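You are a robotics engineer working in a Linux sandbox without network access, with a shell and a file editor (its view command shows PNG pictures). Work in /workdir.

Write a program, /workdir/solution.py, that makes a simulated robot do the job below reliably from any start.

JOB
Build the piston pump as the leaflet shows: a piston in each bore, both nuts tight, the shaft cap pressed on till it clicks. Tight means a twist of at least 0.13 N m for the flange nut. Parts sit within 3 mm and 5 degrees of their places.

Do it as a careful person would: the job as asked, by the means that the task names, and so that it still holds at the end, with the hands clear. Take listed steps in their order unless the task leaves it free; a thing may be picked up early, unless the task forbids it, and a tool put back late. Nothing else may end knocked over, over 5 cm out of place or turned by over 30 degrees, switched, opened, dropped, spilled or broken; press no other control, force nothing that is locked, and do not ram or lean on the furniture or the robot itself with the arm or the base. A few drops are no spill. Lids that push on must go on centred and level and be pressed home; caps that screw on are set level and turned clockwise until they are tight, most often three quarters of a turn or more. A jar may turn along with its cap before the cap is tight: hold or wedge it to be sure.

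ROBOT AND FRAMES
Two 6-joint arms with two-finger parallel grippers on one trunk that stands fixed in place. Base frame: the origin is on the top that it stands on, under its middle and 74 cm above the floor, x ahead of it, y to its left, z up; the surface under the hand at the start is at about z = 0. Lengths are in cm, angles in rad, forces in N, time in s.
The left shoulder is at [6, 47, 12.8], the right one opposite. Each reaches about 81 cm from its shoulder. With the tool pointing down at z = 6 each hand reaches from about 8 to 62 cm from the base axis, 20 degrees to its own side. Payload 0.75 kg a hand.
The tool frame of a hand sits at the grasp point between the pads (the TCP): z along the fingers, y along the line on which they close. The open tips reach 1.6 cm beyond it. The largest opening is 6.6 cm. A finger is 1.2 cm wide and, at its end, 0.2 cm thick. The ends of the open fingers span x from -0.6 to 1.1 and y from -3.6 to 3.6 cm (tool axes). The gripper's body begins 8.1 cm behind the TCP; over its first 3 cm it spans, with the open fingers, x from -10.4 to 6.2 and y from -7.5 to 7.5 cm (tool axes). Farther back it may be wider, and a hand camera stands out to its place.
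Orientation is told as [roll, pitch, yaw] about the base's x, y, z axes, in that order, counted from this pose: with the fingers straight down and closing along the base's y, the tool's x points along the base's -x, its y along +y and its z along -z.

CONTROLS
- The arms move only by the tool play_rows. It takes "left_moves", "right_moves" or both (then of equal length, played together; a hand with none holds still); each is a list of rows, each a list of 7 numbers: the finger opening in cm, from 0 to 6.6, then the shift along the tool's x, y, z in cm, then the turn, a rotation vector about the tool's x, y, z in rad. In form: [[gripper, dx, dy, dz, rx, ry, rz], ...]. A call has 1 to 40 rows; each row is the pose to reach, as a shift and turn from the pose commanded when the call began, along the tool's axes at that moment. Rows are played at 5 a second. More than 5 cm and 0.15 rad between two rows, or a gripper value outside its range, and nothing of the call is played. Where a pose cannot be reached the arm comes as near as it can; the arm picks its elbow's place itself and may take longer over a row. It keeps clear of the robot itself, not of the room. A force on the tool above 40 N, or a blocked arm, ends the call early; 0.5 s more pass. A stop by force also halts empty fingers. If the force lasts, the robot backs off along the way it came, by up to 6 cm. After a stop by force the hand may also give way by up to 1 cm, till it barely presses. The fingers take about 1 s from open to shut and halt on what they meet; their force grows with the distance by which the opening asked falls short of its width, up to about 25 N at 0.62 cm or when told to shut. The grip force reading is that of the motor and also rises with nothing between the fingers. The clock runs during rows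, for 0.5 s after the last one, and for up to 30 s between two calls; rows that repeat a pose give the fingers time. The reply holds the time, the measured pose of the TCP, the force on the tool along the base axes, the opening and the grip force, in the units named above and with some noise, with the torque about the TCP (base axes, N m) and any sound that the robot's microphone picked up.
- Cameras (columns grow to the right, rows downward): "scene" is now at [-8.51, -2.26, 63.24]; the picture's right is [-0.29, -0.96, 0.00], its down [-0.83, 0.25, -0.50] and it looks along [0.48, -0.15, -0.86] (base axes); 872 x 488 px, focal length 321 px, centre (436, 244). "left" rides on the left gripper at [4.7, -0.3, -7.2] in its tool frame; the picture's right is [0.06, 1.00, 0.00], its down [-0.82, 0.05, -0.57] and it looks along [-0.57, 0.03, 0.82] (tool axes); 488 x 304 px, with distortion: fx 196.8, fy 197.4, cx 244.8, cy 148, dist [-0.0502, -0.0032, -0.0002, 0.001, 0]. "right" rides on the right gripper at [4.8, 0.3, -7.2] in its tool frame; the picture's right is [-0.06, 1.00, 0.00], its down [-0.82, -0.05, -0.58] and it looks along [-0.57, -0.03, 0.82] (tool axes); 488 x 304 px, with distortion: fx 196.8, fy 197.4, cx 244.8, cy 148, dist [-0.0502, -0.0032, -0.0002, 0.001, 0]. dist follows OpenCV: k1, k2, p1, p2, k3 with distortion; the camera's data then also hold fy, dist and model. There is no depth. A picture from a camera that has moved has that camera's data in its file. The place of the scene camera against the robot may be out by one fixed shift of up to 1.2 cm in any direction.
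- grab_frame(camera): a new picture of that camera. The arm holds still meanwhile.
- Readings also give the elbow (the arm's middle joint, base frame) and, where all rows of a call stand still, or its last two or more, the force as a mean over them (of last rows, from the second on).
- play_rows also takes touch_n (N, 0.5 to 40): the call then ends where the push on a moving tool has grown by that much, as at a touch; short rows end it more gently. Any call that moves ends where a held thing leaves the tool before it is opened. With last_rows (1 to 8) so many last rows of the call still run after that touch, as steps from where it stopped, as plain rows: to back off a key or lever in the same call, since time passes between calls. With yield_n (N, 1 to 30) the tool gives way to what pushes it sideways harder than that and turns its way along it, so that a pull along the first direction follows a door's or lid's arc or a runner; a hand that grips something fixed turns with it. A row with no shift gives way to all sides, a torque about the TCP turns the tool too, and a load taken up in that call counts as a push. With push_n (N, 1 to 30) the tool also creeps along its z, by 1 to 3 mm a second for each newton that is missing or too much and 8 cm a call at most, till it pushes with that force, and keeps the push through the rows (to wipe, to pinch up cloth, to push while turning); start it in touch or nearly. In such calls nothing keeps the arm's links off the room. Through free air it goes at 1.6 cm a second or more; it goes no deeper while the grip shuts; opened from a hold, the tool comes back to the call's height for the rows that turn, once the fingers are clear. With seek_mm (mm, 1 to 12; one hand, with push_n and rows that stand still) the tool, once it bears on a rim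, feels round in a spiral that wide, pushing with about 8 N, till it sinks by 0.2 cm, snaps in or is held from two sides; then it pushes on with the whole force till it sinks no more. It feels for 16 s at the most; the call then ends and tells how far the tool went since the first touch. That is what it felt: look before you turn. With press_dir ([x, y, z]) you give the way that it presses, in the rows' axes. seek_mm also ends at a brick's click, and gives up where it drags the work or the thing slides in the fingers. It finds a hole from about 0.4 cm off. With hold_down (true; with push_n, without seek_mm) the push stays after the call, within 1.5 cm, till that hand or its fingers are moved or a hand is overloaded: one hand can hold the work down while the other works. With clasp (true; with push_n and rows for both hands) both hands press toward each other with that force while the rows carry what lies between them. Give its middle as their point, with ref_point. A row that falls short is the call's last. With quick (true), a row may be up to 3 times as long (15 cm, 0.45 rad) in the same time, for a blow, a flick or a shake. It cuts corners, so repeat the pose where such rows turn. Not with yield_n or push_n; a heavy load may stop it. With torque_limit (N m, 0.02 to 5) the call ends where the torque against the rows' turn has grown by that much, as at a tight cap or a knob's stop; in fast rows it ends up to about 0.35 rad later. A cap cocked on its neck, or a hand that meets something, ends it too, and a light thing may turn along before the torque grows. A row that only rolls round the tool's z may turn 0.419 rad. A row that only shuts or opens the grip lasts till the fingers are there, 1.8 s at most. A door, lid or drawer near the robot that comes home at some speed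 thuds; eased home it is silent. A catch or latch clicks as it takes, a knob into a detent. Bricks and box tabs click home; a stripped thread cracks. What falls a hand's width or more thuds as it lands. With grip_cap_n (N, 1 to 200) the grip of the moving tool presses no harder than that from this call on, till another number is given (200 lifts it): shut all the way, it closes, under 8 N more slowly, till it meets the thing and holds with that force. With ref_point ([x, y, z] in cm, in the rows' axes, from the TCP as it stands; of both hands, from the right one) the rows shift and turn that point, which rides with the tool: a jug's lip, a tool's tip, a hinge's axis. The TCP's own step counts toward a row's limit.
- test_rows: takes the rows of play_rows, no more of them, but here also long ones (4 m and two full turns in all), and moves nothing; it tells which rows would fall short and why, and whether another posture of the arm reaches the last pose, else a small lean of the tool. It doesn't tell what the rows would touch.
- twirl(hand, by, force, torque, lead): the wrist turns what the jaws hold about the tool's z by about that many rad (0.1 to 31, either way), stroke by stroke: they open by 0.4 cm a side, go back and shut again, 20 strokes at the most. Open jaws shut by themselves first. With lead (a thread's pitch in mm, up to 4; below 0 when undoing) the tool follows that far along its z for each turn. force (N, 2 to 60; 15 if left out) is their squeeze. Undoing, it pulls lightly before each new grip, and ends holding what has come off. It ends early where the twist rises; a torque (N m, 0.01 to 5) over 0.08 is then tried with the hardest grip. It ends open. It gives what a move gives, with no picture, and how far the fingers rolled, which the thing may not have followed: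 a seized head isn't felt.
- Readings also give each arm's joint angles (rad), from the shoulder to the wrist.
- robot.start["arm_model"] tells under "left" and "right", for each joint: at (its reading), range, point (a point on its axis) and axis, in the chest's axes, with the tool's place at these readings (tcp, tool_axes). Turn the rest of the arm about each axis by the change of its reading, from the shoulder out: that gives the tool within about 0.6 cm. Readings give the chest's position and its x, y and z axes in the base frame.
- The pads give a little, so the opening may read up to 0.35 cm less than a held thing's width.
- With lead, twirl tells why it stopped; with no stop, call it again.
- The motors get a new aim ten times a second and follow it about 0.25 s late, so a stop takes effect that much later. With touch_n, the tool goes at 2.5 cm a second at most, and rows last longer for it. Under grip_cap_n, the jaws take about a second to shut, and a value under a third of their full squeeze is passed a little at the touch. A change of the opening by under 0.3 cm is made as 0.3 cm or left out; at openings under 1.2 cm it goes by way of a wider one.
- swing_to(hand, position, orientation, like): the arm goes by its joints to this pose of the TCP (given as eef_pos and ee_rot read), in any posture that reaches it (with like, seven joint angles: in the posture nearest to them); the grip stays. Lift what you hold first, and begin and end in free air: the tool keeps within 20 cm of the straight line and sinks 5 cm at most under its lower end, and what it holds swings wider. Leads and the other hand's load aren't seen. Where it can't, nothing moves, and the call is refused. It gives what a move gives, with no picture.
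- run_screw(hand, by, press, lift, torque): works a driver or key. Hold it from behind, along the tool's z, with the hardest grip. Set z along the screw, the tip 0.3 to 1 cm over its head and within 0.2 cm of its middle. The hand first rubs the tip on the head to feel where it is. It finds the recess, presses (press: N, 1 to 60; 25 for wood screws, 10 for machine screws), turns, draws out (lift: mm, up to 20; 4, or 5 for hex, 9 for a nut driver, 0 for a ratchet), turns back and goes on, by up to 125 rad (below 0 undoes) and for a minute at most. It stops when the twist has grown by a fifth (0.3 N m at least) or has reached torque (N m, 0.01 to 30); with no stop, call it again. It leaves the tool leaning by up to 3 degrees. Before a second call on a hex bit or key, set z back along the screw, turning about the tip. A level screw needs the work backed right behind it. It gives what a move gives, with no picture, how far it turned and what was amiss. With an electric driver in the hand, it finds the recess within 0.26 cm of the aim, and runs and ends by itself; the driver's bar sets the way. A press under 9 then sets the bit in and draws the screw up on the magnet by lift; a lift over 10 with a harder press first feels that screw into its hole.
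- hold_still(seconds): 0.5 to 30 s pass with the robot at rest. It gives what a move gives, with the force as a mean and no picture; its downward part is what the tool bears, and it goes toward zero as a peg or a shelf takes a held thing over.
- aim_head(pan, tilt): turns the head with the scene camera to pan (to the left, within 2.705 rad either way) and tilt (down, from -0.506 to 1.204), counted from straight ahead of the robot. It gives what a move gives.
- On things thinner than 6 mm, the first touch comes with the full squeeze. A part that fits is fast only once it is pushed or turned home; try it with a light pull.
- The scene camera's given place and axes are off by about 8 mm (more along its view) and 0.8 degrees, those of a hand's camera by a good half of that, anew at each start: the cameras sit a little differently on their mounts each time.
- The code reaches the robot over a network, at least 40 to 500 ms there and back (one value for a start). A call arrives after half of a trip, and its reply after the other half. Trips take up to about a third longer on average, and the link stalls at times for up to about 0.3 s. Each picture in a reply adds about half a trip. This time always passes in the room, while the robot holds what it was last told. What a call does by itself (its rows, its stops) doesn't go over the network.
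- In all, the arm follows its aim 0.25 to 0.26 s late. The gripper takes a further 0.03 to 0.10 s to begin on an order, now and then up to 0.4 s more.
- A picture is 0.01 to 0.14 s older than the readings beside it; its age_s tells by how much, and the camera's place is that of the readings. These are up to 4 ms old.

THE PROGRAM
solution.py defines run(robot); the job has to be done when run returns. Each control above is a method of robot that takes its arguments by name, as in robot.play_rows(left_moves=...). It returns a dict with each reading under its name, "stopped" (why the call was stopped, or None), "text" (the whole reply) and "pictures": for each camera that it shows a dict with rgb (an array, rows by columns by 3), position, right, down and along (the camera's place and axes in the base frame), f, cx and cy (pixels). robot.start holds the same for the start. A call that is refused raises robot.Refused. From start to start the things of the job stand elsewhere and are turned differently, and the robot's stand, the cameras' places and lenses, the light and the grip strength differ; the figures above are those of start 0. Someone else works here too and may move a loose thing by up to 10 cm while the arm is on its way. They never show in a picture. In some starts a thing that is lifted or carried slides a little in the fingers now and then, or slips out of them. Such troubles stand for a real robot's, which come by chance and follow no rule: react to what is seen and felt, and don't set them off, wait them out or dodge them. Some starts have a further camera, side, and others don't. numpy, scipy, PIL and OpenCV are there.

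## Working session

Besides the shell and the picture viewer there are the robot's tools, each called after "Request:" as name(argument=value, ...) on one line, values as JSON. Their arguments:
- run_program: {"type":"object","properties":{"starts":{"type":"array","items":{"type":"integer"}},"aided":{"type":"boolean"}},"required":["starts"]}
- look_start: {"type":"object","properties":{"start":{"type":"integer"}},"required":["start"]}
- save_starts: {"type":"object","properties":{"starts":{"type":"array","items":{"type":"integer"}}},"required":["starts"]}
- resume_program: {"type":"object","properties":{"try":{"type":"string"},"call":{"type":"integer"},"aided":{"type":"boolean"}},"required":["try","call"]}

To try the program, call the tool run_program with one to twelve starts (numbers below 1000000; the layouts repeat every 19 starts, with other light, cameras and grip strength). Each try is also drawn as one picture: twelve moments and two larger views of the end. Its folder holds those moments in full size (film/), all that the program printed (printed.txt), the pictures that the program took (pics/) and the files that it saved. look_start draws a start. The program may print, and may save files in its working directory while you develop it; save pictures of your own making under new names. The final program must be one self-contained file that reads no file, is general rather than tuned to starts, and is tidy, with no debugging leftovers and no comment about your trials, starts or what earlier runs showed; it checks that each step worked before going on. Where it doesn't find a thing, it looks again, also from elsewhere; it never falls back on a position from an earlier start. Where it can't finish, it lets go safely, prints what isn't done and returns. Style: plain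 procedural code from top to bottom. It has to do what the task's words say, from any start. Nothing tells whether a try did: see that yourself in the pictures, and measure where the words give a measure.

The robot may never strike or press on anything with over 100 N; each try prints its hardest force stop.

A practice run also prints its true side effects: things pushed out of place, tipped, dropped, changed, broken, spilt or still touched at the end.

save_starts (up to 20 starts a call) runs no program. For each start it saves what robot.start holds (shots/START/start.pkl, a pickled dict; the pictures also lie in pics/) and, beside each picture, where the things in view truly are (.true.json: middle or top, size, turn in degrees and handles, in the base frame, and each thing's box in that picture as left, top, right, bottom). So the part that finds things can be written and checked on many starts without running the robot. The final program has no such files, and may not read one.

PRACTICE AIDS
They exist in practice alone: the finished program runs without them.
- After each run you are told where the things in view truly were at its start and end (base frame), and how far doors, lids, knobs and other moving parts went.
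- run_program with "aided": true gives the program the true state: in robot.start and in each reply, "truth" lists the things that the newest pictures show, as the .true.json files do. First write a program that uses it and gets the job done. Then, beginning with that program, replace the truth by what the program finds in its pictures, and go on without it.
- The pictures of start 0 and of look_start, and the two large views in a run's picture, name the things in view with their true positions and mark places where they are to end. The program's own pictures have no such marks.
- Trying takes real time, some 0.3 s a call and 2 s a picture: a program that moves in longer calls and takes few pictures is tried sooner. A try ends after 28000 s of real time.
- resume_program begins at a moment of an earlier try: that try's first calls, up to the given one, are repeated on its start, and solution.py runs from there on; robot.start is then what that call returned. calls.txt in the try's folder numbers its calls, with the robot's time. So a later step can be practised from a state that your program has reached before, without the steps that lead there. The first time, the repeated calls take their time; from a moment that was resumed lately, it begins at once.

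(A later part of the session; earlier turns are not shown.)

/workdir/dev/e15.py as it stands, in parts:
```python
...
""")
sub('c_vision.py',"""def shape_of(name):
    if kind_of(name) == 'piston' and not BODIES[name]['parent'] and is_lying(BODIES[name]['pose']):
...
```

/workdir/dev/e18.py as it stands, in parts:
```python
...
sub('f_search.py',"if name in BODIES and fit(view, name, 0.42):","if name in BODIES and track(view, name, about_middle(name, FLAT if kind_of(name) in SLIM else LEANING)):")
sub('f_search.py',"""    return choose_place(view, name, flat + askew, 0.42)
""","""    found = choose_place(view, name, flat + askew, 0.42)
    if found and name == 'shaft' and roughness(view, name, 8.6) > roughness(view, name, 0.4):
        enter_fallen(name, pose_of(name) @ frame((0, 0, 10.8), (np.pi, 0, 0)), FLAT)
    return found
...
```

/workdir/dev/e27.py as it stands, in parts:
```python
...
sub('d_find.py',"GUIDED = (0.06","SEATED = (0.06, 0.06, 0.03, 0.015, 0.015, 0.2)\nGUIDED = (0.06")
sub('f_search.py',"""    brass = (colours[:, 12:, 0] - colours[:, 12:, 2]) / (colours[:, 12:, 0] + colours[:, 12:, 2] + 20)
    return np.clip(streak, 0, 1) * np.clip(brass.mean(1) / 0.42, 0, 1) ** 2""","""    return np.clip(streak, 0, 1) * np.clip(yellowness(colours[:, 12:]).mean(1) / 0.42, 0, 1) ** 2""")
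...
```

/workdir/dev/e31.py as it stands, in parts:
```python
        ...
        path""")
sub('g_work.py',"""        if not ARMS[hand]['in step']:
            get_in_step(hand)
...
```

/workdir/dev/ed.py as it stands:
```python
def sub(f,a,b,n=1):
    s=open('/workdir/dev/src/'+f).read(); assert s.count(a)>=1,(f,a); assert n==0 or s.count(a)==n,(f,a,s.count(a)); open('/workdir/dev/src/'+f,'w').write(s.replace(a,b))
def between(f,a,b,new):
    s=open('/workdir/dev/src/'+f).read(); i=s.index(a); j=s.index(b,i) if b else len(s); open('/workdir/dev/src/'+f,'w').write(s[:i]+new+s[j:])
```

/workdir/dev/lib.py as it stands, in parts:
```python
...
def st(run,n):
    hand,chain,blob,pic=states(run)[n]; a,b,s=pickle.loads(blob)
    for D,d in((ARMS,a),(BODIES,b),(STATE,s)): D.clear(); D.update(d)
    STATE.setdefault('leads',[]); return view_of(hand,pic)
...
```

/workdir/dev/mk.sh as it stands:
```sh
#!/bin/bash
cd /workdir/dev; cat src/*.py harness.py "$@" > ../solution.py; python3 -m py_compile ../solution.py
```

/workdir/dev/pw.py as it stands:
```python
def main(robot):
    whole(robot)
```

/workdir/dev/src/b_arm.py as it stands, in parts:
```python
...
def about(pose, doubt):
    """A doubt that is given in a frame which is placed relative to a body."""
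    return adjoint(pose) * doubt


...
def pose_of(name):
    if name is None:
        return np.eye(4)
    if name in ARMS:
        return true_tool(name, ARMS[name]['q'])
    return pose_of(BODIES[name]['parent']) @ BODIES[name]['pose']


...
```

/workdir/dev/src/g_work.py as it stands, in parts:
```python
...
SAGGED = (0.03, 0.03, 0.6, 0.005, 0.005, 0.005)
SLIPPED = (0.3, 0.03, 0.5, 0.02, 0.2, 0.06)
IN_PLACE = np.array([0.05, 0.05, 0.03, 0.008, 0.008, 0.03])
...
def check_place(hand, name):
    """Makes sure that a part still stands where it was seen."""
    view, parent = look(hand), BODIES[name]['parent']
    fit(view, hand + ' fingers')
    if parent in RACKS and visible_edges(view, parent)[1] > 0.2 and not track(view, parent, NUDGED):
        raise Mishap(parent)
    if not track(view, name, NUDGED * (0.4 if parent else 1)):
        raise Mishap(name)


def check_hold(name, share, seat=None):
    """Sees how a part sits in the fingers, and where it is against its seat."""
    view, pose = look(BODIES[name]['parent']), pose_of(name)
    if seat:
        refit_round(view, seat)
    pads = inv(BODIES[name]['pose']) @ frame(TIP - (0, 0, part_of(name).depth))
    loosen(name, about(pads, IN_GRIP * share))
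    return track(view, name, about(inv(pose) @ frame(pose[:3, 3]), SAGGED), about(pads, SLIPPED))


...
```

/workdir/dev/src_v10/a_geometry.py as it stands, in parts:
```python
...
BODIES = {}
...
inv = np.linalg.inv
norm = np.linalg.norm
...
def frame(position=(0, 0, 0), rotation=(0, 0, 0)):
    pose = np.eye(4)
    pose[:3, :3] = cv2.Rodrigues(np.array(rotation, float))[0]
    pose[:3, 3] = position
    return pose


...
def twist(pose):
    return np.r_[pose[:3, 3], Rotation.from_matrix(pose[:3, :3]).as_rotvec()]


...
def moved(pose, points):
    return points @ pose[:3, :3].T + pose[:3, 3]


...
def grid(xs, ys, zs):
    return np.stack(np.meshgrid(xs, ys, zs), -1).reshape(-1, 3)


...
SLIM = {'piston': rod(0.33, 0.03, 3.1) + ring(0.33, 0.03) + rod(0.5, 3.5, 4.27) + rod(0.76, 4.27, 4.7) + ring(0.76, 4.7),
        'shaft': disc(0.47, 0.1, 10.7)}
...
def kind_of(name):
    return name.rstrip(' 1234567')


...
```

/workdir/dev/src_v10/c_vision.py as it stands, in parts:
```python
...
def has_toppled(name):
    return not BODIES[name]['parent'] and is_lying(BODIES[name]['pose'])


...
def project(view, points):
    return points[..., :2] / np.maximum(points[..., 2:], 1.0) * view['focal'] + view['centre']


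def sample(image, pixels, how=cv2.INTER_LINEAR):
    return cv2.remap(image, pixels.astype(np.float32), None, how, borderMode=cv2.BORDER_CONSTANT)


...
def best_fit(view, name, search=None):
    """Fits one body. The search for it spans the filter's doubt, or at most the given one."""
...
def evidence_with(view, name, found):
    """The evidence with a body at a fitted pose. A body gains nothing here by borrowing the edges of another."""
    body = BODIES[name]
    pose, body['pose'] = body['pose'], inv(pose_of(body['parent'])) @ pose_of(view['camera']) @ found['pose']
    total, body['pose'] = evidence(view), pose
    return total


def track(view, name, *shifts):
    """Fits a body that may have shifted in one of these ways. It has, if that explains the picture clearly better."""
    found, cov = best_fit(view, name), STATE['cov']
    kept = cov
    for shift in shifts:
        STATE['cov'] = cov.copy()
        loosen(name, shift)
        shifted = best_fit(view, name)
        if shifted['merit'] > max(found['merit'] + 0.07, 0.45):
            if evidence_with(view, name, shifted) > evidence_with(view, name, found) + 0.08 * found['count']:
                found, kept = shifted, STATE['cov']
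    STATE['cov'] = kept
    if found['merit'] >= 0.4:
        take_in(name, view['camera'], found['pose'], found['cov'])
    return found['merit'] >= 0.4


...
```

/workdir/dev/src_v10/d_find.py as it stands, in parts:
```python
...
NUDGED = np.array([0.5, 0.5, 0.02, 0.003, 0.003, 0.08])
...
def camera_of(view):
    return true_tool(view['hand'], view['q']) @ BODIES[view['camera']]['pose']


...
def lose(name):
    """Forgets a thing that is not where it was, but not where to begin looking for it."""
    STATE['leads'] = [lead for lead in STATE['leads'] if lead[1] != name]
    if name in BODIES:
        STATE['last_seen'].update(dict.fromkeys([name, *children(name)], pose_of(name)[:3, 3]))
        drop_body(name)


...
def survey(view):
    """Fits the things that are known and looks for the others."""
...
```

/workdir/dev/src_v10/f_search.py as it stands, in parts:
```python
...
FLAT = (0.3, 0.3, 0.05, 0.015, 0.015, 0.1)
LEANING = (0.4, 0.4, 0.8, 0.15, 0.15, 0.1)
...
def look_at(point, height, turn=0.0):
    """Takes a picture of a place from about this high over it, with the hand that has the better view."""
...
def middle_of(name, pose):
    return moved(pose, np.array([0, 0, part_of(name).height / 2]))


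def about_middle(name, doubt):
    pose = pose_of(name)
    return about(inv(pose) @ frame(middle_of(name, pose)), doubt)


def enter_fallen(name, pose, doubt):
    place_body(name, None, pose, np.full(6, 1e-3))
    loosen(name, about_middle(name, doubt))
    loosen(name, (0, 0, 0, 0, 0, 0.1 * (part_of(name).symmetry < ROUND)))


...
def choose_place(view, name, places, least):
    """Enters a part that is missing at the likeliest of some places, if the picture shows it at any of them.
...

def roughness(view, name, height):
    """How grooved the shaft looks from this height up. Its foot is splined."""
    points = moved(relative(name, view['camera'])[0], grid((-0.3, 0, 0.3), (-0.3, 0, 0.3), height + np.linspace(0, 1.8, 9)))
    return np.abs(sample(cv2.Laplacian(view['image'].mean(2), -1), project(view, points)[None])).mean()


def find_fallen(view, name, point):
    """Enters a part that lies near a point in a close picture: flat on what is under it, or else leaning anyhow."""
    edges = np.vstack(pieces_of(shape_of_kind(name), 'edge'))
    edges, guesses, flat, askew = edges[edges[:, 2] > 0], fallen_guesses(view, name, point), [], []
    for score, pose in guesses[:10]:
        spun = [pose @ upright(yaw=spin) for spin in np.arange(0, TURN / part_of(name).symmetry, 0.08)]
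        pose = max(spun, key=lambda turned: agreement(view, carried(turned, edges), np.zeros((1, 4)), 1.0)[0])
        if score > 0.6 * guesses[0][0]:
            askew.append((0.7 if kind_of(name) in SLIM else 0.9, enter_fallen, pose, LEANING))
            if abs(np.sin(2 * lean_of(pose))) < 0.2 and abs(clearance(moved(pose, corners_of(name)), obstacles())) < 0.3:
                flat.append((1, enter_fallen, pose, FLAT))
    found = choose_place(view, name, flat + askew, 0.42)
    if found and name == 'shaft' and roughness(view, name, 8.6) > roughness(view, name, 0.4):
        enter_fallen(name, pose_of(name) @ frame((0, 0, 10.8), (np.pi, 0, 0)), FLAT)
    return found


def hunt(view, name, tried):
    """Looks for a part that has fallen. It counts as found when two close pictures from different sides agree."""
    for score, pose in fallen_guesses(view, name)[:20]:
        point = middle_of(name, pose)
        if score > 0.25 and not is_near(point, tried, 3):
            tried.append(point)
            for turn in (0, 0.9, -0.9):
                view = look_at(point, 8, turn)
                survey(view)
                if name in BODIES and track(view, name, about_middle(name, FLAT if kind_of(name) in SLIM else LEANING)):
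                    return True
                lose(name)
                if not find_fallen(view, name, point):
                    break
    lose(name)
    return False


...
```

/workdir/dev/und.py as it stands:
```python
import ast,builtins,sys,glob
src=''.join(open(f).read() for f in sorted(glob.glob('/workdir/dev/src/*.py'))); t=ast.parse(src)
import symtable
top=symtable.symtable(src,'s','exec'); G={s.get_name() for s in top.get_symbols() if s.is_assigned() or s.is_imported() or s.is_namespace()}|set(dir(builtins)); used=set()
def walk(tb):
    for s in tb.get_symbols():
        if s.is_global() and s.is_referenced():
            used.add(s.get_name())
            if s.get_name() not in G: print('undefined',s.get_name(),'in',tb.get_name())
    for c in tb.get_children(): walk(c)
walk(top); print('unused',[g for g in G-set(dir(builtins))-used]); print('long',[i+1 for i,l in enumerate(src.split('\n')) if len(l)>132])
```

View /tmp/a.jpg

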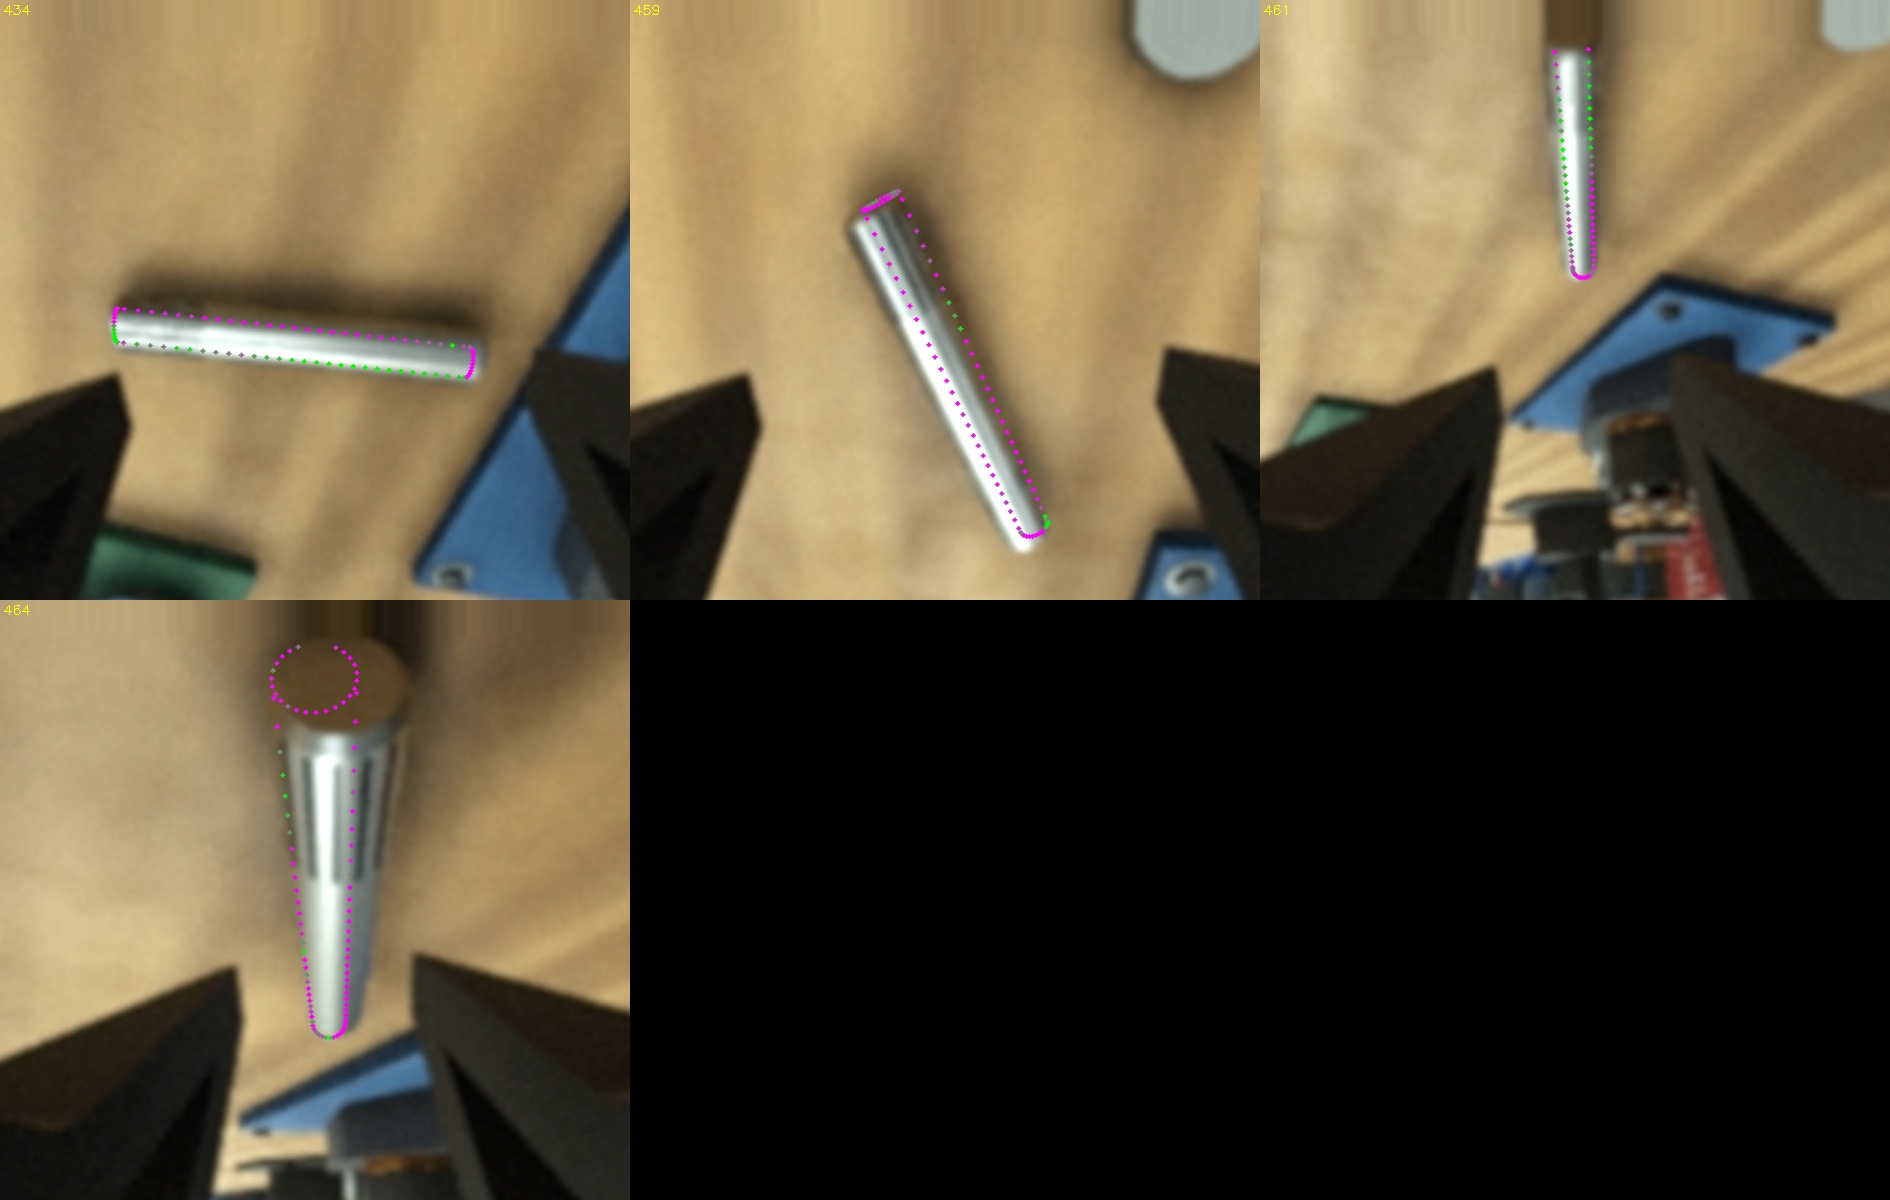

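```bash
cd /workdir/dev; cat > e32.py <<'E'
from ed import *
sub('c_vision.py',"""            if evidence_with(view, name, shifted) > evidence_with(view, name, found) + 0.08 * found['count']:
""","""            margin = 0.08 * found['count'] * (found['merit'] >= 0.4)
            if evidence_with(view, name, shifted) > evidence_with(view, name, found) + margin:
""")
between('f_search.py',"def roughness(","def find_fallen(",'''def splines(view, end):
    """How much one end of the lying shaft (-1 its foot, 1 its top) looks splined: more streaky than the plain part next
    to it, and with another gleam."""
    pose = inv(camera_of(view)) @ pose_of('shaft')
    across = np.cross(pose[:3, 2], middle_of('shaft', pose))
    offsets = np.outer(np.linspace(-0.6, 0.6, 13), across / norm(across))
    outer, inner = (sample(view['image'].mean(2), project(view, moved(pose, axis)[:, None] + offsets)).mean(0)
                    for axis in (grid((0,), (0,), 5.4 + end * reach + np.linspace(-0.4, 0.4, 5)) for reach in (3.7, 1.9)))
    step = min(np.abs(outer[2:-2] - inner[k:k + 9]).mean() for k in range(5))
    return step + 2 * (np.abs(np.diff(outer, 2)).mean() - np.abs(np.diff(inner, 2)).mean())


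def orient_shaft(views):
    if sum(splines(view, 1) - splines(view, -1) for view in views) > 0:
        enter_fallen('shaft', pose_of('shaft') @ frame((0, 0, 10.8), (np.pi, 0, 0)), FLAT)


''')
between('f_search.py',"    found = choose_place(view, name, flat + askew, 0.42)","def hunt(","""    return choose_place(view, name, flat + askew, 0.42)


""")
sub('f_search.py',"""            tried.append(point)
            for turn in (0, 0.9, -0.9):
                view = look_at(point, 8, turn)
                survey(view)
                if name in BODIES and track(view, name, about_middle(name, FLAT if kind_of(name) in SLIM else LEANING)):
                    return True
                lose(name)
                if not find_fallen(view, name, point):
""","""            tried.append(point)
            views = []
            for turn in (0, 0.9, -0.9):
                views.append(look_at(point, 8, turn))
                survey(views[-1])
                if name in BODIES and track(views[-1], name, about_middle(name, FLAT if kind_of(name) in SLIM else LEANING)):
                    if name == 'shaft':
                        orient_shaft(views)
                    return True
                lose(name)
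                if not find_fallen(views[-1], name, point):
""")
sub('g_work.py',"    if not track(view, name, NUDGED * (0.4 if parent else 1)):","    if not track(view, name, NUDGED * (0.4 if parent else 1)) and not has_toppled(name):")
sub('g_work.py',"""    return track(view, name, about(inv(pose) @ frame(pose[:3, 3]), SAGGED), about(pads, SLIPPED))""",
"""    shifts = [about(inv(pose) @ frame(pose[:3, 3]), SAGGED), about(pads, SLIPPED)]
    return track(view, name, *shifts, *[SLID] * (name == 'shaft'))""")
sub('g_work.py',"SLIPPED = (","SLID = (0.03, 0.03, 2.0, 0.01, 0.01, 0.01)\nSLIPPED = (")
E
PYTHONPATH=. python3 e32.py; cat > g9.py <<'E'
from lib import *
for n,m in ((432,434),(457,459),(470,472),(483,485),(496,498)):
    a=st('061_start38',n); v=st('061_start38',m); track(v,'shaft',about_middle('shaft',FLAT))
    print(n,[round(float(splines(x,1)-splines(x,-1)),1) for x in (a,v)])
import __main__
for n in (410,412,414,422):
    v=st('061_start38',n); look=lambda h:v
    import lib; lib.look=look
    p=BODIES['shaft']['pose'].copy(); print(n,check_hold('shaft',1 if n==410 else 0.25),twist(inv(p)@BODIES['shaft']['pose']),best_fit(v,'shaft')['merit'])
for r,name,n in ((38,'piston 6',203),(40,'piston 5',287),(40,'piston 5',289),(44,'collar',146),(44,'piston 6',263),(49,'piston 7',336),(50,'piston 3',399),(50,'piston 3',428),(50,'piston 3',430),(50,'piston 3',454)):
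    v=st('061_start%d'%r,n); lib.look=lambda h:v
    p=BODIES[name]['pose'].copy(); print(r,n,check_hold(name,0.5),twist(inv(p)@BODIES[name]['pose']),best_fit(v,name)['merit'])
E
python3 g9.py
```

```text
432 [17.9, 12.7]
457 [10.0, 33.1]
470 [9.9, 30.0]
483 [3.2, 29.5]
496 [7.2, 27.1]
410 True [ 0.28  -0.09  -3.51  -0.011 -0.029  0.002] 0.7325862677433134
412 True [ 0.127  0.103 -3.54   0.005 -0.016  0.002] 0.6995252625777624
414 True [ 0.046  0.201 -3.55   0.015 -0.009  0.002] 0.6942679208480441
422 True [ 0.443 -0.369 -3.487 -0.041 -0.047  0.001] 0.6972034662563349
38 203 True [ 0.079 -0.034 -0.025 -0.009 -0.014  0.001] 0.41907497009429084
40 287 False [ 0.  0. -0.  0.  0.  0.] 0.29112257665342417
40 289 False [ 0.  0. -0.  0.  0.  0.] 0.3434548635918341
44 146 True [-0.005  0.009 -0.045  0.004 -0.    -0.   ] 0.41069245314480146
44 263 False [-0.  0.  0.  0.  0. -0.] 0.3805676469203656
49 336 False [ 0.  0.  0.  0. -0.  0.] 0.3909352088703846
50 399 True [ 0.443 -0.139  0.214 -0.033 -0.09   0.003] 0.4712978727700273
50 428 False [ 0. -0.  0. -0. -0.  0.] 0.2159632333009364
50 430 False [ 0. -0.  0. -0. -0.  0.] 0.2638966699460703
50 454 False [-0. -0.  0. -0. -0.  0.] 0.3146478567526018
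```

```bash
cd /workdir/dev; python3 und.py; cp -r src src_v11; ./mk.sh pw.py
```

```text
unused ['fit_pistons', 'run']
long [799, 829, 1425, 1571, 1783, 1940]
```

Request:
run_program(starts=[39,43,46,53,54,55,56,57,61,63,68,71])

```text
start 39: the program ran to its end; ended at 1519 s after 925 calls; force stops 0; side effects: none; picture: runs/066_start39/film.png
truly, at the start (base frame, cm): valve plate middle [44.5, 35.6, 2.7], turned -88.0 degrees; cylinder barrel middle [15.8, -10.8, 2.5], turned -86.0 degrees; guide collar middle [26.6, -25.2, 1.9], turned -125.0 degrees; retainer plate middle [44.8, 27.1, 2.6], turned -88.0 degrees; piston middle [7.7, 27.0, 3.6], turned -78.0 degrees; piston middle [8.5, 23.1, 3.6], turned -78.0 degrees; piston middle [9.3, 19.2, 3.6], turned -78.0 degrees; piston middle [10.2, 15.3, 3.6], turned -78.0 degrees; piston middle [12.0, 25.9, 3.6], turned -78.0 degrees; piston middle [12.8, 22.0, 3.6], turned -78.0 degrees; piston middle [13.7, 18.1, 3.6], turned -78.0 degrees; drive shaft middle [20.3, -34.3, 6.6], turned -125.0 degrees; thrust plate middle [45.1, 18.6, 2.7], turned -88.0 degrees; shaft bearing middle [23.3, -29.6, 1.8], turned -125.0 degrees; pump housing middle [46.8, -22.3, 4.9], turned -81.0 degrees; flange nut middle [22.6, -22.5, 1.9], turned -125.0 degrees
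truly, at the end (base frame, cm): valve plate middle [28.5, 5.0, 4.3], turned -89.0 degrees; cylinder barrel middle [28.5, 5.0, 7.1], turned -88.0 degrees; guide collar middle [28.5, 5.0, 9.3], turned -116.0 degrees; retainer plate middle [28.5, 5.0, 9.8], turned -140.0 degrees; piston middle [30.5, 5.5, 8.1], turned -47.0 degrees; piston middle [29.4, 6.9, 8.1], turned -47.0 degrees; piston middle [27.5, 6.9, 8.1], turned 32.0 degrees; piston middle [26.4, 5.4, 8.1], turned -63.0 degrees; piston middle [26.9, 3.7, 8.1], turned -69.0 degrees; piston middle [28.6, 2.9, 8.1], turned -65.0 degrees; piston middle [30.2, 3.7, 8.1], turned -128.0 degrees; drive shaft middle [28.5, 5.0, 11.0], turned -108.0 degrees; thrust plate middle [28.5, 5.0, 10.7], turned -139.0 degrees; shaft bearing middle [28.5, 5.0, 11.6], turned -124.0 degrees; pump housing middle [28.4, 5.1, 8.9], turned -90.0 degrees; flange nut middle [28.5, -1.8, 5.9], turned -130.0 degrees
512 TEXT right hand out of reach, approached as far as the arm can: row 1 (row 1: the arm can't take that pos
545 STOPPED 545 stopped in row 11 (right hand): the held thing left the tool; the commanded pose is now th
545 TEXT heard: thud
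545 MISHAP housing ['travel', 'follow', 'send'] [ 32.22 -29.36  12.82]
554 FOUND housing None [ 36.2  -30.61   0.09  -0.     0.     1.59]
922 TEXT heard: snap
925 END OK

start 43: the program ran to its end; ended at 1689 s after 1002 calls; force stops 0; side effects: none; picture: runs/066_start43/film.png
truly, at the start (base frame, cm): valve plate middle [42.3, 31.3, 2.7], turned -79.0 degrees; cylinder barrel middle [15.0, -2.3, 2.5], turned -94.0 degrees; guide collar middle [25.2, -16.8, 1.9], turned -129.0 degrees; retainer plate middle [43.8, 22.9, 2.6], turned -79.0 degrees; piston middle [8.2, 25.6, 3.6], turned -102.0 degrees; piston middle [7.3, 21.7, 3.6], turned -102.0 degrees; piston middle [6.5, 17.8, 3.6], turned -102.0 degrees; piston middle [10.8, 18.9, 3.6], turned -102.0 degrees; drive shaft middle [18.2, -25.4, 6.6], turned -129.0 degrees; thrust plate middle [45.4, 14.6, 2.7], turned -79.0 degrees; shaft bearing middle [21.5, -21.0, 1.8], turned -129.0 degrees; pump housing middle [44.4, -18.8, 4.9], turned -110.0 degrees; flange nut middle [21.4, -13.8, 1.9], turned -129.0 degrees; flange nut middle [18.3, -17.7, 1.9], turned -129.0 degrees; shaft cap middle [15.0, -21.4, 2.2], turned -129.0 degrees; shaft holder middle [20.0, -19.7, 2.0], turned -129.0 degrees
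truly, at the end (base frame, cm): valve plate middle [28.5, 5.0, 4.3], turned -91.0 degrees; cylinder barrel middle [28.5, 5.0, 7.1], turned -40.0 degrees; guide collar middle [28.4, 5.0, 9.3], turned -128.0 degrees; retainer plate middle [28.4, 5.0, 9.8], turned -92.0 degrees; piston middle [27.6, 6.9, 8.1], turned -37.0 degrees; piston middle [26.4, 5.5, 8.1], turned -122.0 degrees; piston middle [26.8, 3.7, 8.1], turned -79.0 degrees; piston middle [30.5, 5.4, 8.1], turned -102.0 degrees; drive shaft middle [28.5, 5.0, 11.0], turned -129.0 degrees; thrust plate middle [28.5, 5.0, 10.7], turned -101.0 degrees; shaft bearing middle [28.5, 5.0, 11.6], turned -125.0 degrees; pump housing middle [28.5, 5.0, 8.9], turned -90.0 degrees; flange nut middle [28.5, -1.8, 5.9], turned -131.0 degrees; flange nut middle [28.5, 11.8, 5.9], turned -97.0 degrees; shaft cap middle [28.5, 5.0, 15.8], turned -118.0 degrees; plate holder middle [43.8, 22.9, 1.4], turned -79.0 degrees
77 MISHAP barrel ['travel', 'follow', 'send'] [22.17 -0.28 12.58]
86 FOUND barrel None [14.45 -3.79 -0.02 -0.    0.01  0.17]
194 MISHAP retainer ['carry', 'put', 'insert'] [28.35  5.37 11.1 ]
210 FOUND retainer None [40.99  6.26  0.01 -0.    0.    0.34]
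615 TEXT right hand out of reach, approached as far as the arm can: row 1 (row 1: the arm can't take that pos
999 TEXT heard: snap
1002 END OK

start 46: the program ran to its end; ended at 741 s after 460 calls; force stops 0; side effects: none; picture: runs/066_start46/film.png
truly, at the start (base frame, cm): valve plate middle [44.0, 32.8, 2.7], turned -96.0 degrees; cylinder barrel middle [18.5, -1.9, 2.5], turned -83.0 degrees; guide collar middle [16.6, -22.9, 1.9], turned -91.0 degrees; retainer plate middle [43.1, 24.4, 2.6], turned -96.0 degrees; piston middle [8.1, 31.5, 3.6], turned -90.0 degrees; piston middle [8.1, 27.5, 3.6], turned -90.0 degrees; piston middle [8.0, 19.5, 3.6], turned -90.0 degrees; drive shaft middle [16.4, -33.9, 6.6], turned -91.0 degrees; thrust plate middle [42.3, 15.9, 2.7], turned -96.0 degrees; shaft bearing middle [16.3, -28.4, 1.8], turned -91.0 degrees; pump housing middle [45.5, -20.4, 4.9], turned -99.0 degrees; flange nut middle [11.8, -22.9, 1.9], turned -91.0 degrees; flange nut middle [11.7, -27.9, 1.9], turned -91.0 degrees; shaft cap middle [11.4, -32.9, 2.2], turned -91.0 degrees; shaft holder middle [14.3, -28.4, 2.0], turned -91.0 degrees; plate holder middle [43.1, 24.4, 1.4], turned -96.0 degrees
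truly, at the end (base frame, cm): valve plate middle [28.5, 5.0, 4.3], turned -91.0 degrees; cylinder barrel middle [28.5, 5.0, 7.1], turned -90.0 degrees; guide collar middle [28.5, 5.0, 9.3], turned -85.0 degrees; retainer plate middle [28.5, 5.0, 9.8], turned -140.0 degrees; piston middle [28.5, 2.9, 8.1], turned -73.0 degrees; piston middle [30.1, 3.7, 8.1], turned -134.0 degrees; drive shaft middle [18.2, 35.2, 0.8], turned 143.0 degrees; thrust plate middle [48.4, 15.7, 1.0], turned -59.0 degrees; shaft bearing middle [16.3, -28.5, 1.8], turned -91.0 degrees; pump housing middle [45.5, -20.4, 4.9], turned -99.0 degrees; flange nut middle [11.8, -22.9, 1.9], turned -91.0 degrees; flange nut middle [11.7, -27.9, 1.9], turned -91.0 degrees; shaft cap middle [11.4, -32.9, 2.2], turned -91.0 degrees; plate holder middle [43.1, 24.6, 1.4], turned -95.0 degrees; shaft holder middle [14.3, -28.4, 2.0], turned -91.0 degrees
Stopped, because the shaft is out of reach. Not done: shaft, thrust plate, bearing, housing, nuts, cap
32 FOUND shaft rack None [ 13.55 -28.43   0.    -0.     0.    -1.58]
443 TEXT heard: thud
447 MISHAP shaft ['press_in', 'press', 'check_seats'] 
459 FOUND shaft None [38.54 29.67  1.3   1.26  1.16 -1.3 ]
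459 FAIL shaft Stuck('the shaft is out of reach') [('press_in', 2023), ('install', 1954), ('stand_up', 1902), ('easiest', 1126)]
460 END OK

start 53: the program ran to its end; ended at 1402 s after 825 calls; force stops 0; side effects: none; picture: runs/066_start53/film.png
truly, at the start (base frame, cm): valve plate middle [41.5, 29.1, 2.7], turned -97.0 degrees; cylinder barrel middle [13.6, -21.4, 2.5], turned -77.0 degrees; guide collar middle [25.6, -31.2, 1.9], turned -92.0 degrees; retainer plate middle [40.5, 20.6, 2.6], turned -97.0 degrees; piston middle [15.2, 15.9, 3.6], turned -128.0 degrees; piston middle [12.8, 12.8, 3.6], turned -128.0 degrees; piston middle [10.3, 9.6, 3.6], turned -128.0 degrees; piston middle [19.6, 15.1, 3.6], turned -128.0 degrees; piston middle [17.2, 11.9, 3.6], turned -128.0 degrees; drive shaft middle [25.2, -42.2, 6.6], turned -92.0 degrees; thrust plate middle [39.5, 12.2, 2.7], turned -97.0 degrees; shaft bearing middle [25.2, -36.7, 1.8], turned -92.0 degrees; pump housing middle [43.9, -19.7, 4.9], turned -58.0 degrees; flange nut middle [20.8, -31.0, 1.9], turned -92.0 degrees; flange nut middle [20.6, -36.0, 1.9], turned -92.0 degrees; shaft cap middle [20.2, -41.0, 2.2], turned -92.0 degrees
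truly, at the end (base frame, cm): valve plate middle [28.5, -5.0, 4.3], turned -90.0 degrees; cylinder barrel middle [28.5, -5.0, 7.1], turned -90.0 degrees; guide collar middle [28.5, -5.0, 9.3], turned -76.0 degrees; retainer plate middle [28.5, -5.0, 9.8], turned -141.0 degrees; drive shaft middle [28.5, -5.0, 11.0], turned -47.0 degrees; thrust plate middle [28.5, -5.0, 10.7], turned -114.0 degrees; shaft bearing middle [28.5, -5.0, 11.6], turned -60.0 degrees; pump housing middle [28.6, -4.9, 8.9], turned -90.0 degrees; flange nut middle [28.5, -11.8, 5.9], turned -93.0 degrees; flange nut middle [28.5, 1.8, 5.9], turned -100.0 degrees; shaft cap middle [28.5, -5.0, 15.8], turned -51.0 degrees; shaft holder middle [23.2, -36.6, 2.0], turned -93.0 degrees; plate holder middle [40.4, 20.7, 1.4], turned -97.0 degrees
32 FOUND shaft rack None [ 23.21 -36.99  -0.     0.     0.    -1.61]
822 TEXT heard: snap
825 END OK

start 54: the program ran to its end; ended at 1418 s after 848 calls; force stops 0; side effects: none; picture: runs/066_start54/film.png
truly, at the start (base frame, cm): valve plate middle [46.2, 30.4, 2.7], turned -89.0 degrees; cylinder barrel middle [12.6, -20.5, 2.5], turned -77.0 degrees; guide collar middle [26.2, -24.2, 1.9], turned -80.0 degrees; retainer plate middle [46.4, 21.9, 2.6], turned -89.0 degrees; drive shaft middle [28.2, -35.0, 6.6], turned -80.0 degrees; thrust plate middle [46.6, 13.4, 2.7], turned -89.0 degrees; shaft bearing middle [27.0, -29.6, 1.8], turned -80.0 degrees; pump housing middle [42.6, -32.0, 4.9], turned -107.0 degrees; flange nut middle [21.5, -25.0, 1.9], turned -80.0 degrees; flange nut middle [22.4, -29.9, 1.9], turned -80.0 degrees; shaft cap middle [23.1, -34.9, 2.2], turned -80.0 degrees; plate holder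 middle [46.4, 21.9, 1.4], turned -89.0 degrees; shaft holder middle [25.0, -30.0, 2.0], turned -80.0 degrees; piston holder middle [16.3, 9.0, 1.5], turned -89.0 degrees; leaflet middle [65.5, 0.0, 13.3], turned -97.0 degrees
truly, at the end (base frame, cm): cylinder barrel middle [28.5, -5.0, 7.1], turned -90.0 degrees; drive shaft middle [28.5, -5.0, 11.0], turned -48.0 degrees; shaft bearing middle [28.5, -5.0, 11.6], turned -53.0 degrees; pump housing middle [28.5, -5.0, 8.9], turned -90.0 degrees; flange nut middle [28.5, -11.8, 5.9], turned -71.0 degrees; flange nut middle [28.5, 1.8, 5.9], turned -99.0 degrees; shaft cap middle [28.5, -5.0, 15.8], turned -55.0 degrees; shaft holder middle [25.0, -30.0, 2.0], turned -80.0 degrees
32 FOUND plate rack None [46.37 21.92  0.   -0.    0.   -1.55]
845 TEXT heard: snap
848 END OK

start 55: the program ran to its end; ended at 1672 s after 920 calls; force stops 0; side effects: none; picture: runs/066_start55/film.png
truly, at the start (base frame, cm): valve plate middle [44.0, 23.7, 2.7], turned -95.0 degrees; cylinder barrel middle [25.3, -22.6, 2.5], turned -67.0 degrees; guide collar middle [13.7, -19.4, 1.9], turned -98.0 degrees; retainer plate middle [43.3, 15.2, 2.6], turned -95.0 degrees; piston middle [12.7, 21.7, 3.6], turned -88.0 degrees; piston middle [12.8, 17.7, 3.6], turned -88.0 degrees; piston middle [13.0, 13.7, 3.6], turned -88.0 degrees; piston middle [13.1, 9.7, 3.6], turned -88.0 degrees; piston middle [16.8, 19.9, 3.6], turned -88.0 degrees; piston middle [16.9, 15.9, 3.6], turned -88.0 degrees; piston middle [17.0, 11.9, 3.6], turned -88.0 degrees; drive shaft middle [12.2, -30.3, 6.6], turned -98.0 degrees; thrust plate middle [42.6, 6.8, 2.7], turned -95.0 degrees; shaft bearing middle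 [12.7, -24.9, 1.8], turned -98.0 degrees; pump housing middle [46.7, -25.0, 4.9], turned -97.0 degrees; flange nut middle [8.9, -18.8, 1.9], turned -98.0 degrees
truly, at the end (base frame, cm): drive shaft middle [28.5, -5.0, 11.0], turned -105.0 degrees; pump housing middle [28.5, -5.1, 8.9], turned -90.0 degrees; flange nut middle [28.5, -11.8, 5.9], turned -130.0 degrees; flange nut middle [28.5, 1.8, 5.9], turned -157.0 degrees; shaft cap middle [28.5, -5.0, 15.8], turned -116.0 degrees
32 FOUND shaft rack None [  9.79 -25.19  -0.    -0.    -0.    -1.73]
917 TEXT heard: snap
920 END OK

start 56: the program ran to its end; ended at 1518 s after 929 calls; force stops 0; side effects: none; picture: runs/066_start56/film.png
truly, at the start (base frame, cm): valve plate middle [33.3, -33.5, 2.7], turned 117.0 degrees; cylinder barrel middle [27.8, 13.4, 2.5], turned 133.0 degrees; guide collar middle [9.7, 20.3, 1.9], turned 112.0 degrees; retainer plate middle [29.4, -26.0, 2.6], turned 117.0 degrees; piston middle [45.5, -4.9, 3.6], turned 154.0 degrees; piston middle [41.9, -3.1, 3.6], turned 154.0 degrees; piston middle [38.3, -1.4, 3.6], turned 154.0 degrees; piston middle [34.7, 0.4, 3.6], turned 154.0 degrees; piston middle [41.9, -7.6, 3.6], turned 154.0 degrees; piston middle [34.8, -4.1, 3.6], turned 154.0 degrees; drive shaft middle [5.6, 30.5, 6.6], turned 112.0 degrees; thrust plate middle [25.4, -18.4, 2.7], turned 117.0 degrees; shaft bearing middle [7.9, 25.5, 1.8], turned 112.0 degrees; pump housing middle [-8.0, 14.6, 4.9], turned 165.0 degrees; flange nut middle [14.2, 22.1, 1.9], turned 112.0 degrees; flange nut middle [12.3, 26.7, 1.9], turned 112.0 degrees
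truly, at the end (base frame, cm): valve plate middle [18.8, -2.5, 4.3], turned 133.0 degrees; cylinder barrel middle [18.8, -2.5, 7.1], turned 135.0 degrees; guide collar middle [18.8, -2.5, 9.3], turned 110.0 degrees; retainer plate middle [18.8, -2.5, 9.8], turned -173.0 degrees; piston middle [16.7, -2.7, 8.1], turned 134.0 degrees; piston middle [20.8, -3.2, 8.1], turned 165.0 degrees; drive shaft middle [18.8, -2.5, 11.0], turned 130.0 degrees; thrust plate middle [18.8, -2.5, 10.7], turned 113.0 degrees; shaft bearing middle [18.8, -2.5, 11.6], turned 118.0 degrees; pump housing middle [18.8, -2.5, 8.9], turned 135.0 degrees; flange nut middle [13.9, 2.3, 5.9], turned 157.0 degrees; flange nut middle [23.5, -7.3, 5.9], turned 140.0 degrees; shaft cap middle [18.8, -2.5, 15.8], turned 101.0 degrees; plate holder middle [29.4, -26.0, 1.4], turned 118.0 degrees
32 FOUND shaft rack None [ 9.35 26.05  0.    0.   -0.    1.95]
34 FOUND barrel None [27.41 13.18 -0.    0.   -0.    0.53]
926 TEXT heard: snap
929 END OK

start 57: the program ran to its end; ended at 1367 s after 833 calls; force stops 0; side effects: none; picture: runs/066_start57/film.png
truly, at the start (base frame, cm): valve plate middle [43.1, 32.2, 2.7], turned -99.0 degrees; cylinder barrel middle [9.4, -13.6, 2.5], turned -91.0 degrees; guide collar middle [19.4, -20.8, 1.9], turned -91.0 degrees; retainer plate middle [41.8, 23.8, 2.6], turned -99.0 degrees; piston middle [5.6, 26.7, 3.6], turned -106.0 degrees; piston middle [4.5, 22.9, 3.6], turned -106.0 degrees; piston middle [3.4, 19.0, 3.6], turned -106.0 degrees; piston middle [2.3, 15.2, 3.6], turned -106.0 degrees; piston middle [8.9, 23.7, 3.6], turned -106.0 degrees; piston middle [7.8, 19.9, 3.6], turned -106.0 degrees; piston middle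 [6.7, 16.0, 3.6], turned -106.0 degrees; drive shaft middle [19.2, -31.8, 6.6], turned -91.0 degrees; thrust plate middle [40.5, 15.4, 2.7], turned -99.0 degrees; shaft bearing middle [19.1, -26.3, 1.8], turned -91.0 degrees; pump housing middle [31.3, -31.8, 4.9], turned -99.0 degrees; flange nut middle [14.6, -20.7, 1.9], turned -91.0 degrees
truly, at the end (base frame, cm): drive shaft middle [23.5, 0.0, 11.0], turned -72.0 degrees; pump housing middle [23.6, 0.0, 8.9], turned -90.0 degrees; flange nut middle [23.5, -6.8, 5.9], turned -71.0 degrees; flange nut middle [23.5, 6.8, 5.9], turned -85.0 degrees; shaft cap middle [23.5, 0.0, 15.8], turned -88.0 degrees; shaft holder middle [17.1, -26.2, 2.0], turned -92.0 degrees; plate holder middle [41.7, 23.9, 1.4], turned -99.0 degrees
830 TEXT heard: snap
833 END OK

start 61: the program ran to its end; ended at 1429 s after 853 calls; force stops 0; side effects: none; picture: runs/066_start61/film.png
truly, at the start (base frame, cm): valve plate middle [1.6, -30.3, 2.7], turned 77.0 degrees; cylinder barrel middle [33.0, 10.9, 2.5], turned 97.0 degrees; guide collar middle [20.2, 18.1, 1.9], turned 87.0 degrees; retainer plate middle [3.6, -22.0, 2.6], turned 77.0 degrees; piston middle [23.6, -33.5, 3.6], turned 100.0 degrees; piston middle [22.9, -29.6, 3.6], turned 100.0 degrees; piston middle [22.2, -25.7, 3.6], turned 100.0 degrees; piston middle [21.5, -21.7, 3.6], turned 100.0 degrees; piston middle [19.3, -32.3, 3.6], turned 100.0 degrees; piston middle [18.6, -28.3, 3.6], turned 100.0 degrees; piston middle [17.9, -24.4, 3.6], turned 100.0 degrees; drive shaft middle [20.7, 29.1, 6.6], turned 87.0 degrees; thrust plate middle [5.6, -13.8, 2.7], turned 77.0 degrees; shaft bearing middle [20.6, 23.6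, 1.8], turned 87.0 degrees; pump housing middle [1.4, 25.9, 4.9], turned 104.0 degrees; flange nut middle [25.0, 17.9, 1.9], turned 87.0 degrees
truly, at the end (base frame, cm): valve plate middle [16.5, 0.0, 4.3], turned 90.0 degrees; cylinder barrel middle [16.5, 0.0, 7.1], turned 90.0 degrees; guide collar middle [16.5, 0.0, 9.3], turned 72.0 degrees; retainer plate middle [16.5, 0.0, 9.8], turned 40.0 degrees; piston middle [16.5, 2.1, 8.1], turned -174.0 degrees; piston middle [14.5, -0.5, 8.1], turned 129.0 degrees; piston middle [17.5, -1.9, 8.1], turned 116.0 degrees; piston middle [18.6, -0.5, 8.1], turned 110.0 degrees; drive shaft middle [16.5, 0.0, 11.0], turned 53.0 degrees; thrust plate middle [16.5, 0.0, 10.7], turned 67.0 degrees; shaft bearing middle [16.5, 0.0, 11.6], turned 69.0 degrees; pump housing middle [16.5, 0.0, 8.9], turned 89.0 degrees; flange nut middle [16.5, 6.8, 5.9], turned 44.0 degrees; flange nut middle [16.5, -6.8, 5.9], turned 83.0 degrees; shaft cap middle [16.5, 0.0, 15.8], turned 56.0 degrees; piston holder middle [20.6, -28.0, 1.5], turned 100.0 degrees
32 FOUND barrel None [33.33 10.7  -0.   -0.   -0.    0.78]
850 TEXT heard: snap
853 END OK

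start 63: the program ran to its end; ended at 1443 s after 700 calls; force stops 0; side effects: none; picture: runs/066_start63/film.png
truly, at the start (base frame, cm): valve plate middle [29.0, -44.7, 2.7], turned 96.0 degrees; cylinder barrel middle [61.4, 1.3, 2.5], turned 121.0 degrees; guide collar middle [64.0, 13.9, 1.9], turned 104.0 degrees; retainer plate middle [28.1, -36.2, 2.6], turned 96.0 degrees; piston middle [50.8, -43.9, 3.6], turned 57.0 degrees; piston middle [53.0, -40.6, 3.6], turned 57.0 degrees; piston middle [55.1, -37.2, 3.6], turned 57.0 degrees; piston middle [57.3, -33.8, 3.6], turned 57.0 degrees; piston middle [48.5, -40.1, 3.6], turned 57.0 degrees; piston middle [50.7, -36.7, 3.6], turned 57.0 degrees; piston middle [52.8, -33.4, 3.6], turned 57.0 degrees; drive shaft middle [61.4, 24.6, 6.6], turned 104.0 degrees; thrust plate middle [27.2, -27.8, 2.7], turned 96.0 degrees; shaft bearing middle [62.9, 19.3, 1.8], turned 104.0 degrees; pump housing middle [40.6, 12.7, 4.9], turned 72.0 degrees; flange nut middle [68.7, 15.1, 1.9], turned 104.0 degrees
truly, at the end (base frame, cm): valve plate middle [46.5, -10.0, 4.3], turned 89.0 degrees; cylinder barrel middle [46.5, -10.0, 7.1], turned 39.0 degrees; guide collar middle [46.5, -10.1, 9.3], turned 2.0 degrees; retainer plate middle [46.4, -10.1, 9.8], turned 90.0 degrees; piston middle [47.4, -11.9, 8.1], turned 89.0 degrees; piston middle [48.1, -8.7, 8.1], turned 95.0 degrees; piston middle [44.8, -8.7, 8.1], turned 98.0 degrees; piston middle [44.4, -10.5, 8.1], turned 81.0 degrees; drive shaft middle [36.0, 1.5, 1.4], turned 13.0 degrees; thrust plate middle [46.3, -10.3, 10.7], turned 85.0 degrees; shaft bearing middle [36.1, 4.3, 1.7], turned 20.0 degrees; pump housing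 middle [40.6, 12.7, 4.9], turned 72.0 degrees; flange nut middle [68.6, 15.2, 1.9], turned 104.0 degrees; flange nut middle [67.4, 20.0, 1.9], turned 104.0 degrees; shaft cap middle [66.3, 24.9, 2.2], turned 104.0 degrees; plate holder middle [28.0, -36.3, 1.4], turned 97.0 degrees
Stopped, because the bearing is out of reach. Not done: bearing, housing, nuts, cap
555 FOUND thrust plate None [ 47.31 -26.94   0.01   0.     0.     0.08]
639 MISHAP bearing ['carry', 'put', 'insert'] [46.46 -9.81 17.38]
665 FOUND bearing None [ 29.25 -10.09   3.28   1.91  -0.03  -2.46]
671 MISHAP bearing ['install', 'stand_up', 'take'] [ 29.25 -10.09   3.28]
699 FOUND bearing None [ 12.31 -21.4    2.32   1.53   1.42  -0.95]
699 FAIL bearing Stuck('the bearing is out of reach') [('press_in', 2023), ('install', 1954), ('stand_up', 1902), ('easiest', 1126)]
700 END OK

start 68: the program ran to its end; ended at 1401 s after 841 calls; force stops 0; side effects: none; picture: runs/066_start68/film.png
truly, at the start (base frame, cm): valve plate middle [47.9, 23.4, 2.7], turned -100.0 degrees; cylinder barrel middle [13.6, -22.4, 2.5], turned -87.0 degrees; guide collar middle [28.6, -26.1, 1.9], turned -100.0 degrees; retainer plate middle [46.4, 15.0, 2.6], turned -100.0 degrees; piston middle [22.8, 23.3, 3.6], turned -53.0 degrees; piston middle [25.2, 20.1, 3.6], turned -53.0 degrees; piston middle [27.6, 16.9, 3.6], turned -53.0 degrees; piston middle [30.0, 13.7, 3.6], turned -53.0 degrees; piston middle [27.2, 24.1, 3.6], turned -53.0 degrees; piston middle [29.6, 20.9, 3.6], turned -53.0 degrees; piston middle [32.0, 17.7, 3.6], turned -53.0 degrees; drive shaft middle [26.7, -36.9, 6.6], turned -100.0 degrees; thrust plate middle [44.9, 6.6, 2.7], turned -100.0 degrees; shaft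 bearing middle [27.5, -31.5, 1.8], turned -100.0 degrees; pump housing middle [41.1, -31.2, 4.9], turned -62.0 degrees; flange nut middle [23.9, -25.3, 1.9], turned -100.0 degrees
truly, at the end (base frame, cm): drive shaft middle [28.5, -5.0, 11.0], turned -62.0 degrees; pump housing middle [28.5, -5.0, 8.9], turned -90.0 degrees; flange nut middle [28.5, -11.8, 5.9], turned -69.0 degrees; flange nut middle [28.5, 1.8, 5.9], turned -97.0 degrees; shaft cap middle [28.5, -5.0, 15.8], turned -54.0 degrees; shaft holder middle [25.5, -31.1, 2.0], turned -100.0 degrees
838 TEXT heard: snap
841 END OK

start 71: the program ran to its end; ended at 3623 s after 1988 calls; force stops 1, the hardest at 40 N; side effects: none; picture: runs/066_start71/film.png
truly, at the start (base frame, cm): valve plate middle [39.0, 23.7, 2.7], turned -66.0 degrees; cylinder barrel middle [21.6, -19.7, 2.5], turned -105.0 degrees; guide collar middle [19.9, -35.0, 1.9], turned -56.0 degrees; retainer plate middle [42.4, 16.0, 2.6], turned -66.0 degrees; drive shaft middle [26.1, -44.1, 6.6], turned -56.0 degrees; thrust plate middle [45.9, 8.2, 2.7], turned -66.0 degrees; shaft bearing middle [22.8, -39.6, 1.8], turned -56.0 degrees; pump housing middle [37.4, -26.1, 4.9], turned -81.0 degrees; flange nut middle [18.7, -41.8, 1.9], turned -56.0 degrees; shaft cap middle [21.4, -46.0, 2.2], turned -56.0 degrees; plate holder middle [42.4, 16.0, 1.4], turned -66.0 degrees; piston holder middle [12.8, 17.9, 1.5], turned -123.0 degrees; leaflet middle [65.2, -16.2, 13.3], turned -98.0 degrees; shaft holder middle [21.2, -40.7, 2.0], turned -56.0 degrees
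truly, at the end (base frame, cm): valve plate middle [28.5, -5.0, 4.3], turned -90.0 degrees; cylinder barrel middle [28.5, -5.0, 7.1], turned -90.0 degrees; guide collar middle [28.5, -5.0, 9.3], turned -44.0 degrees; retainer plate middle [28.5, -5.0, 9.8], turned -91.0 degrees; drive shaft middle [28.6, -5.0, 11.0], turned -33.0 degrees; thrust plate middle [28.5, -5.0, 10.7], turned 176.0 degrees; shaft bearing middle [28.6, -4.9, 11.6], turned -48.0 degrees; pump housing middle [28.6, -4.9, 8.9], turned -90.0 degrees; flange nut middle [28.5, -11.8, 5.9], turned -144.0 degrees; flange nut middle [28.5, 1.8, 5.9], turned 22.0 degrees; shaft cap middle [39.9, -13.0, 1.0], turned 28.0 degrees; shaft holder middle [21.1, -40.8, 2.0], turned -56.0 degrees
Stopped, because the cap does not stay in place. Not done: cap
1777 MISHAP cap ['carry', 'put', 'insert'] [29.4  -3.64 17.12]
1796 FOUND cap None [20.    6.14  0.03  0.02  0.01  0.12]
1873 MISHAP cap ['carry', 'put', 'insert'] [29.82 -4.5  17.5 ]
1888 FOUND cap None [ 17.94 -13.22  -0.     0.03  -0.    -0.09]
1974 MISHAP cap ['carry', 'put', 'insert'] [29.32 -3.63 17.18]
1987 FAIL cap Stuck('the cap does not stay in place') [('press_in', 2023), ('install', 1959)]
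1988 END OK
```

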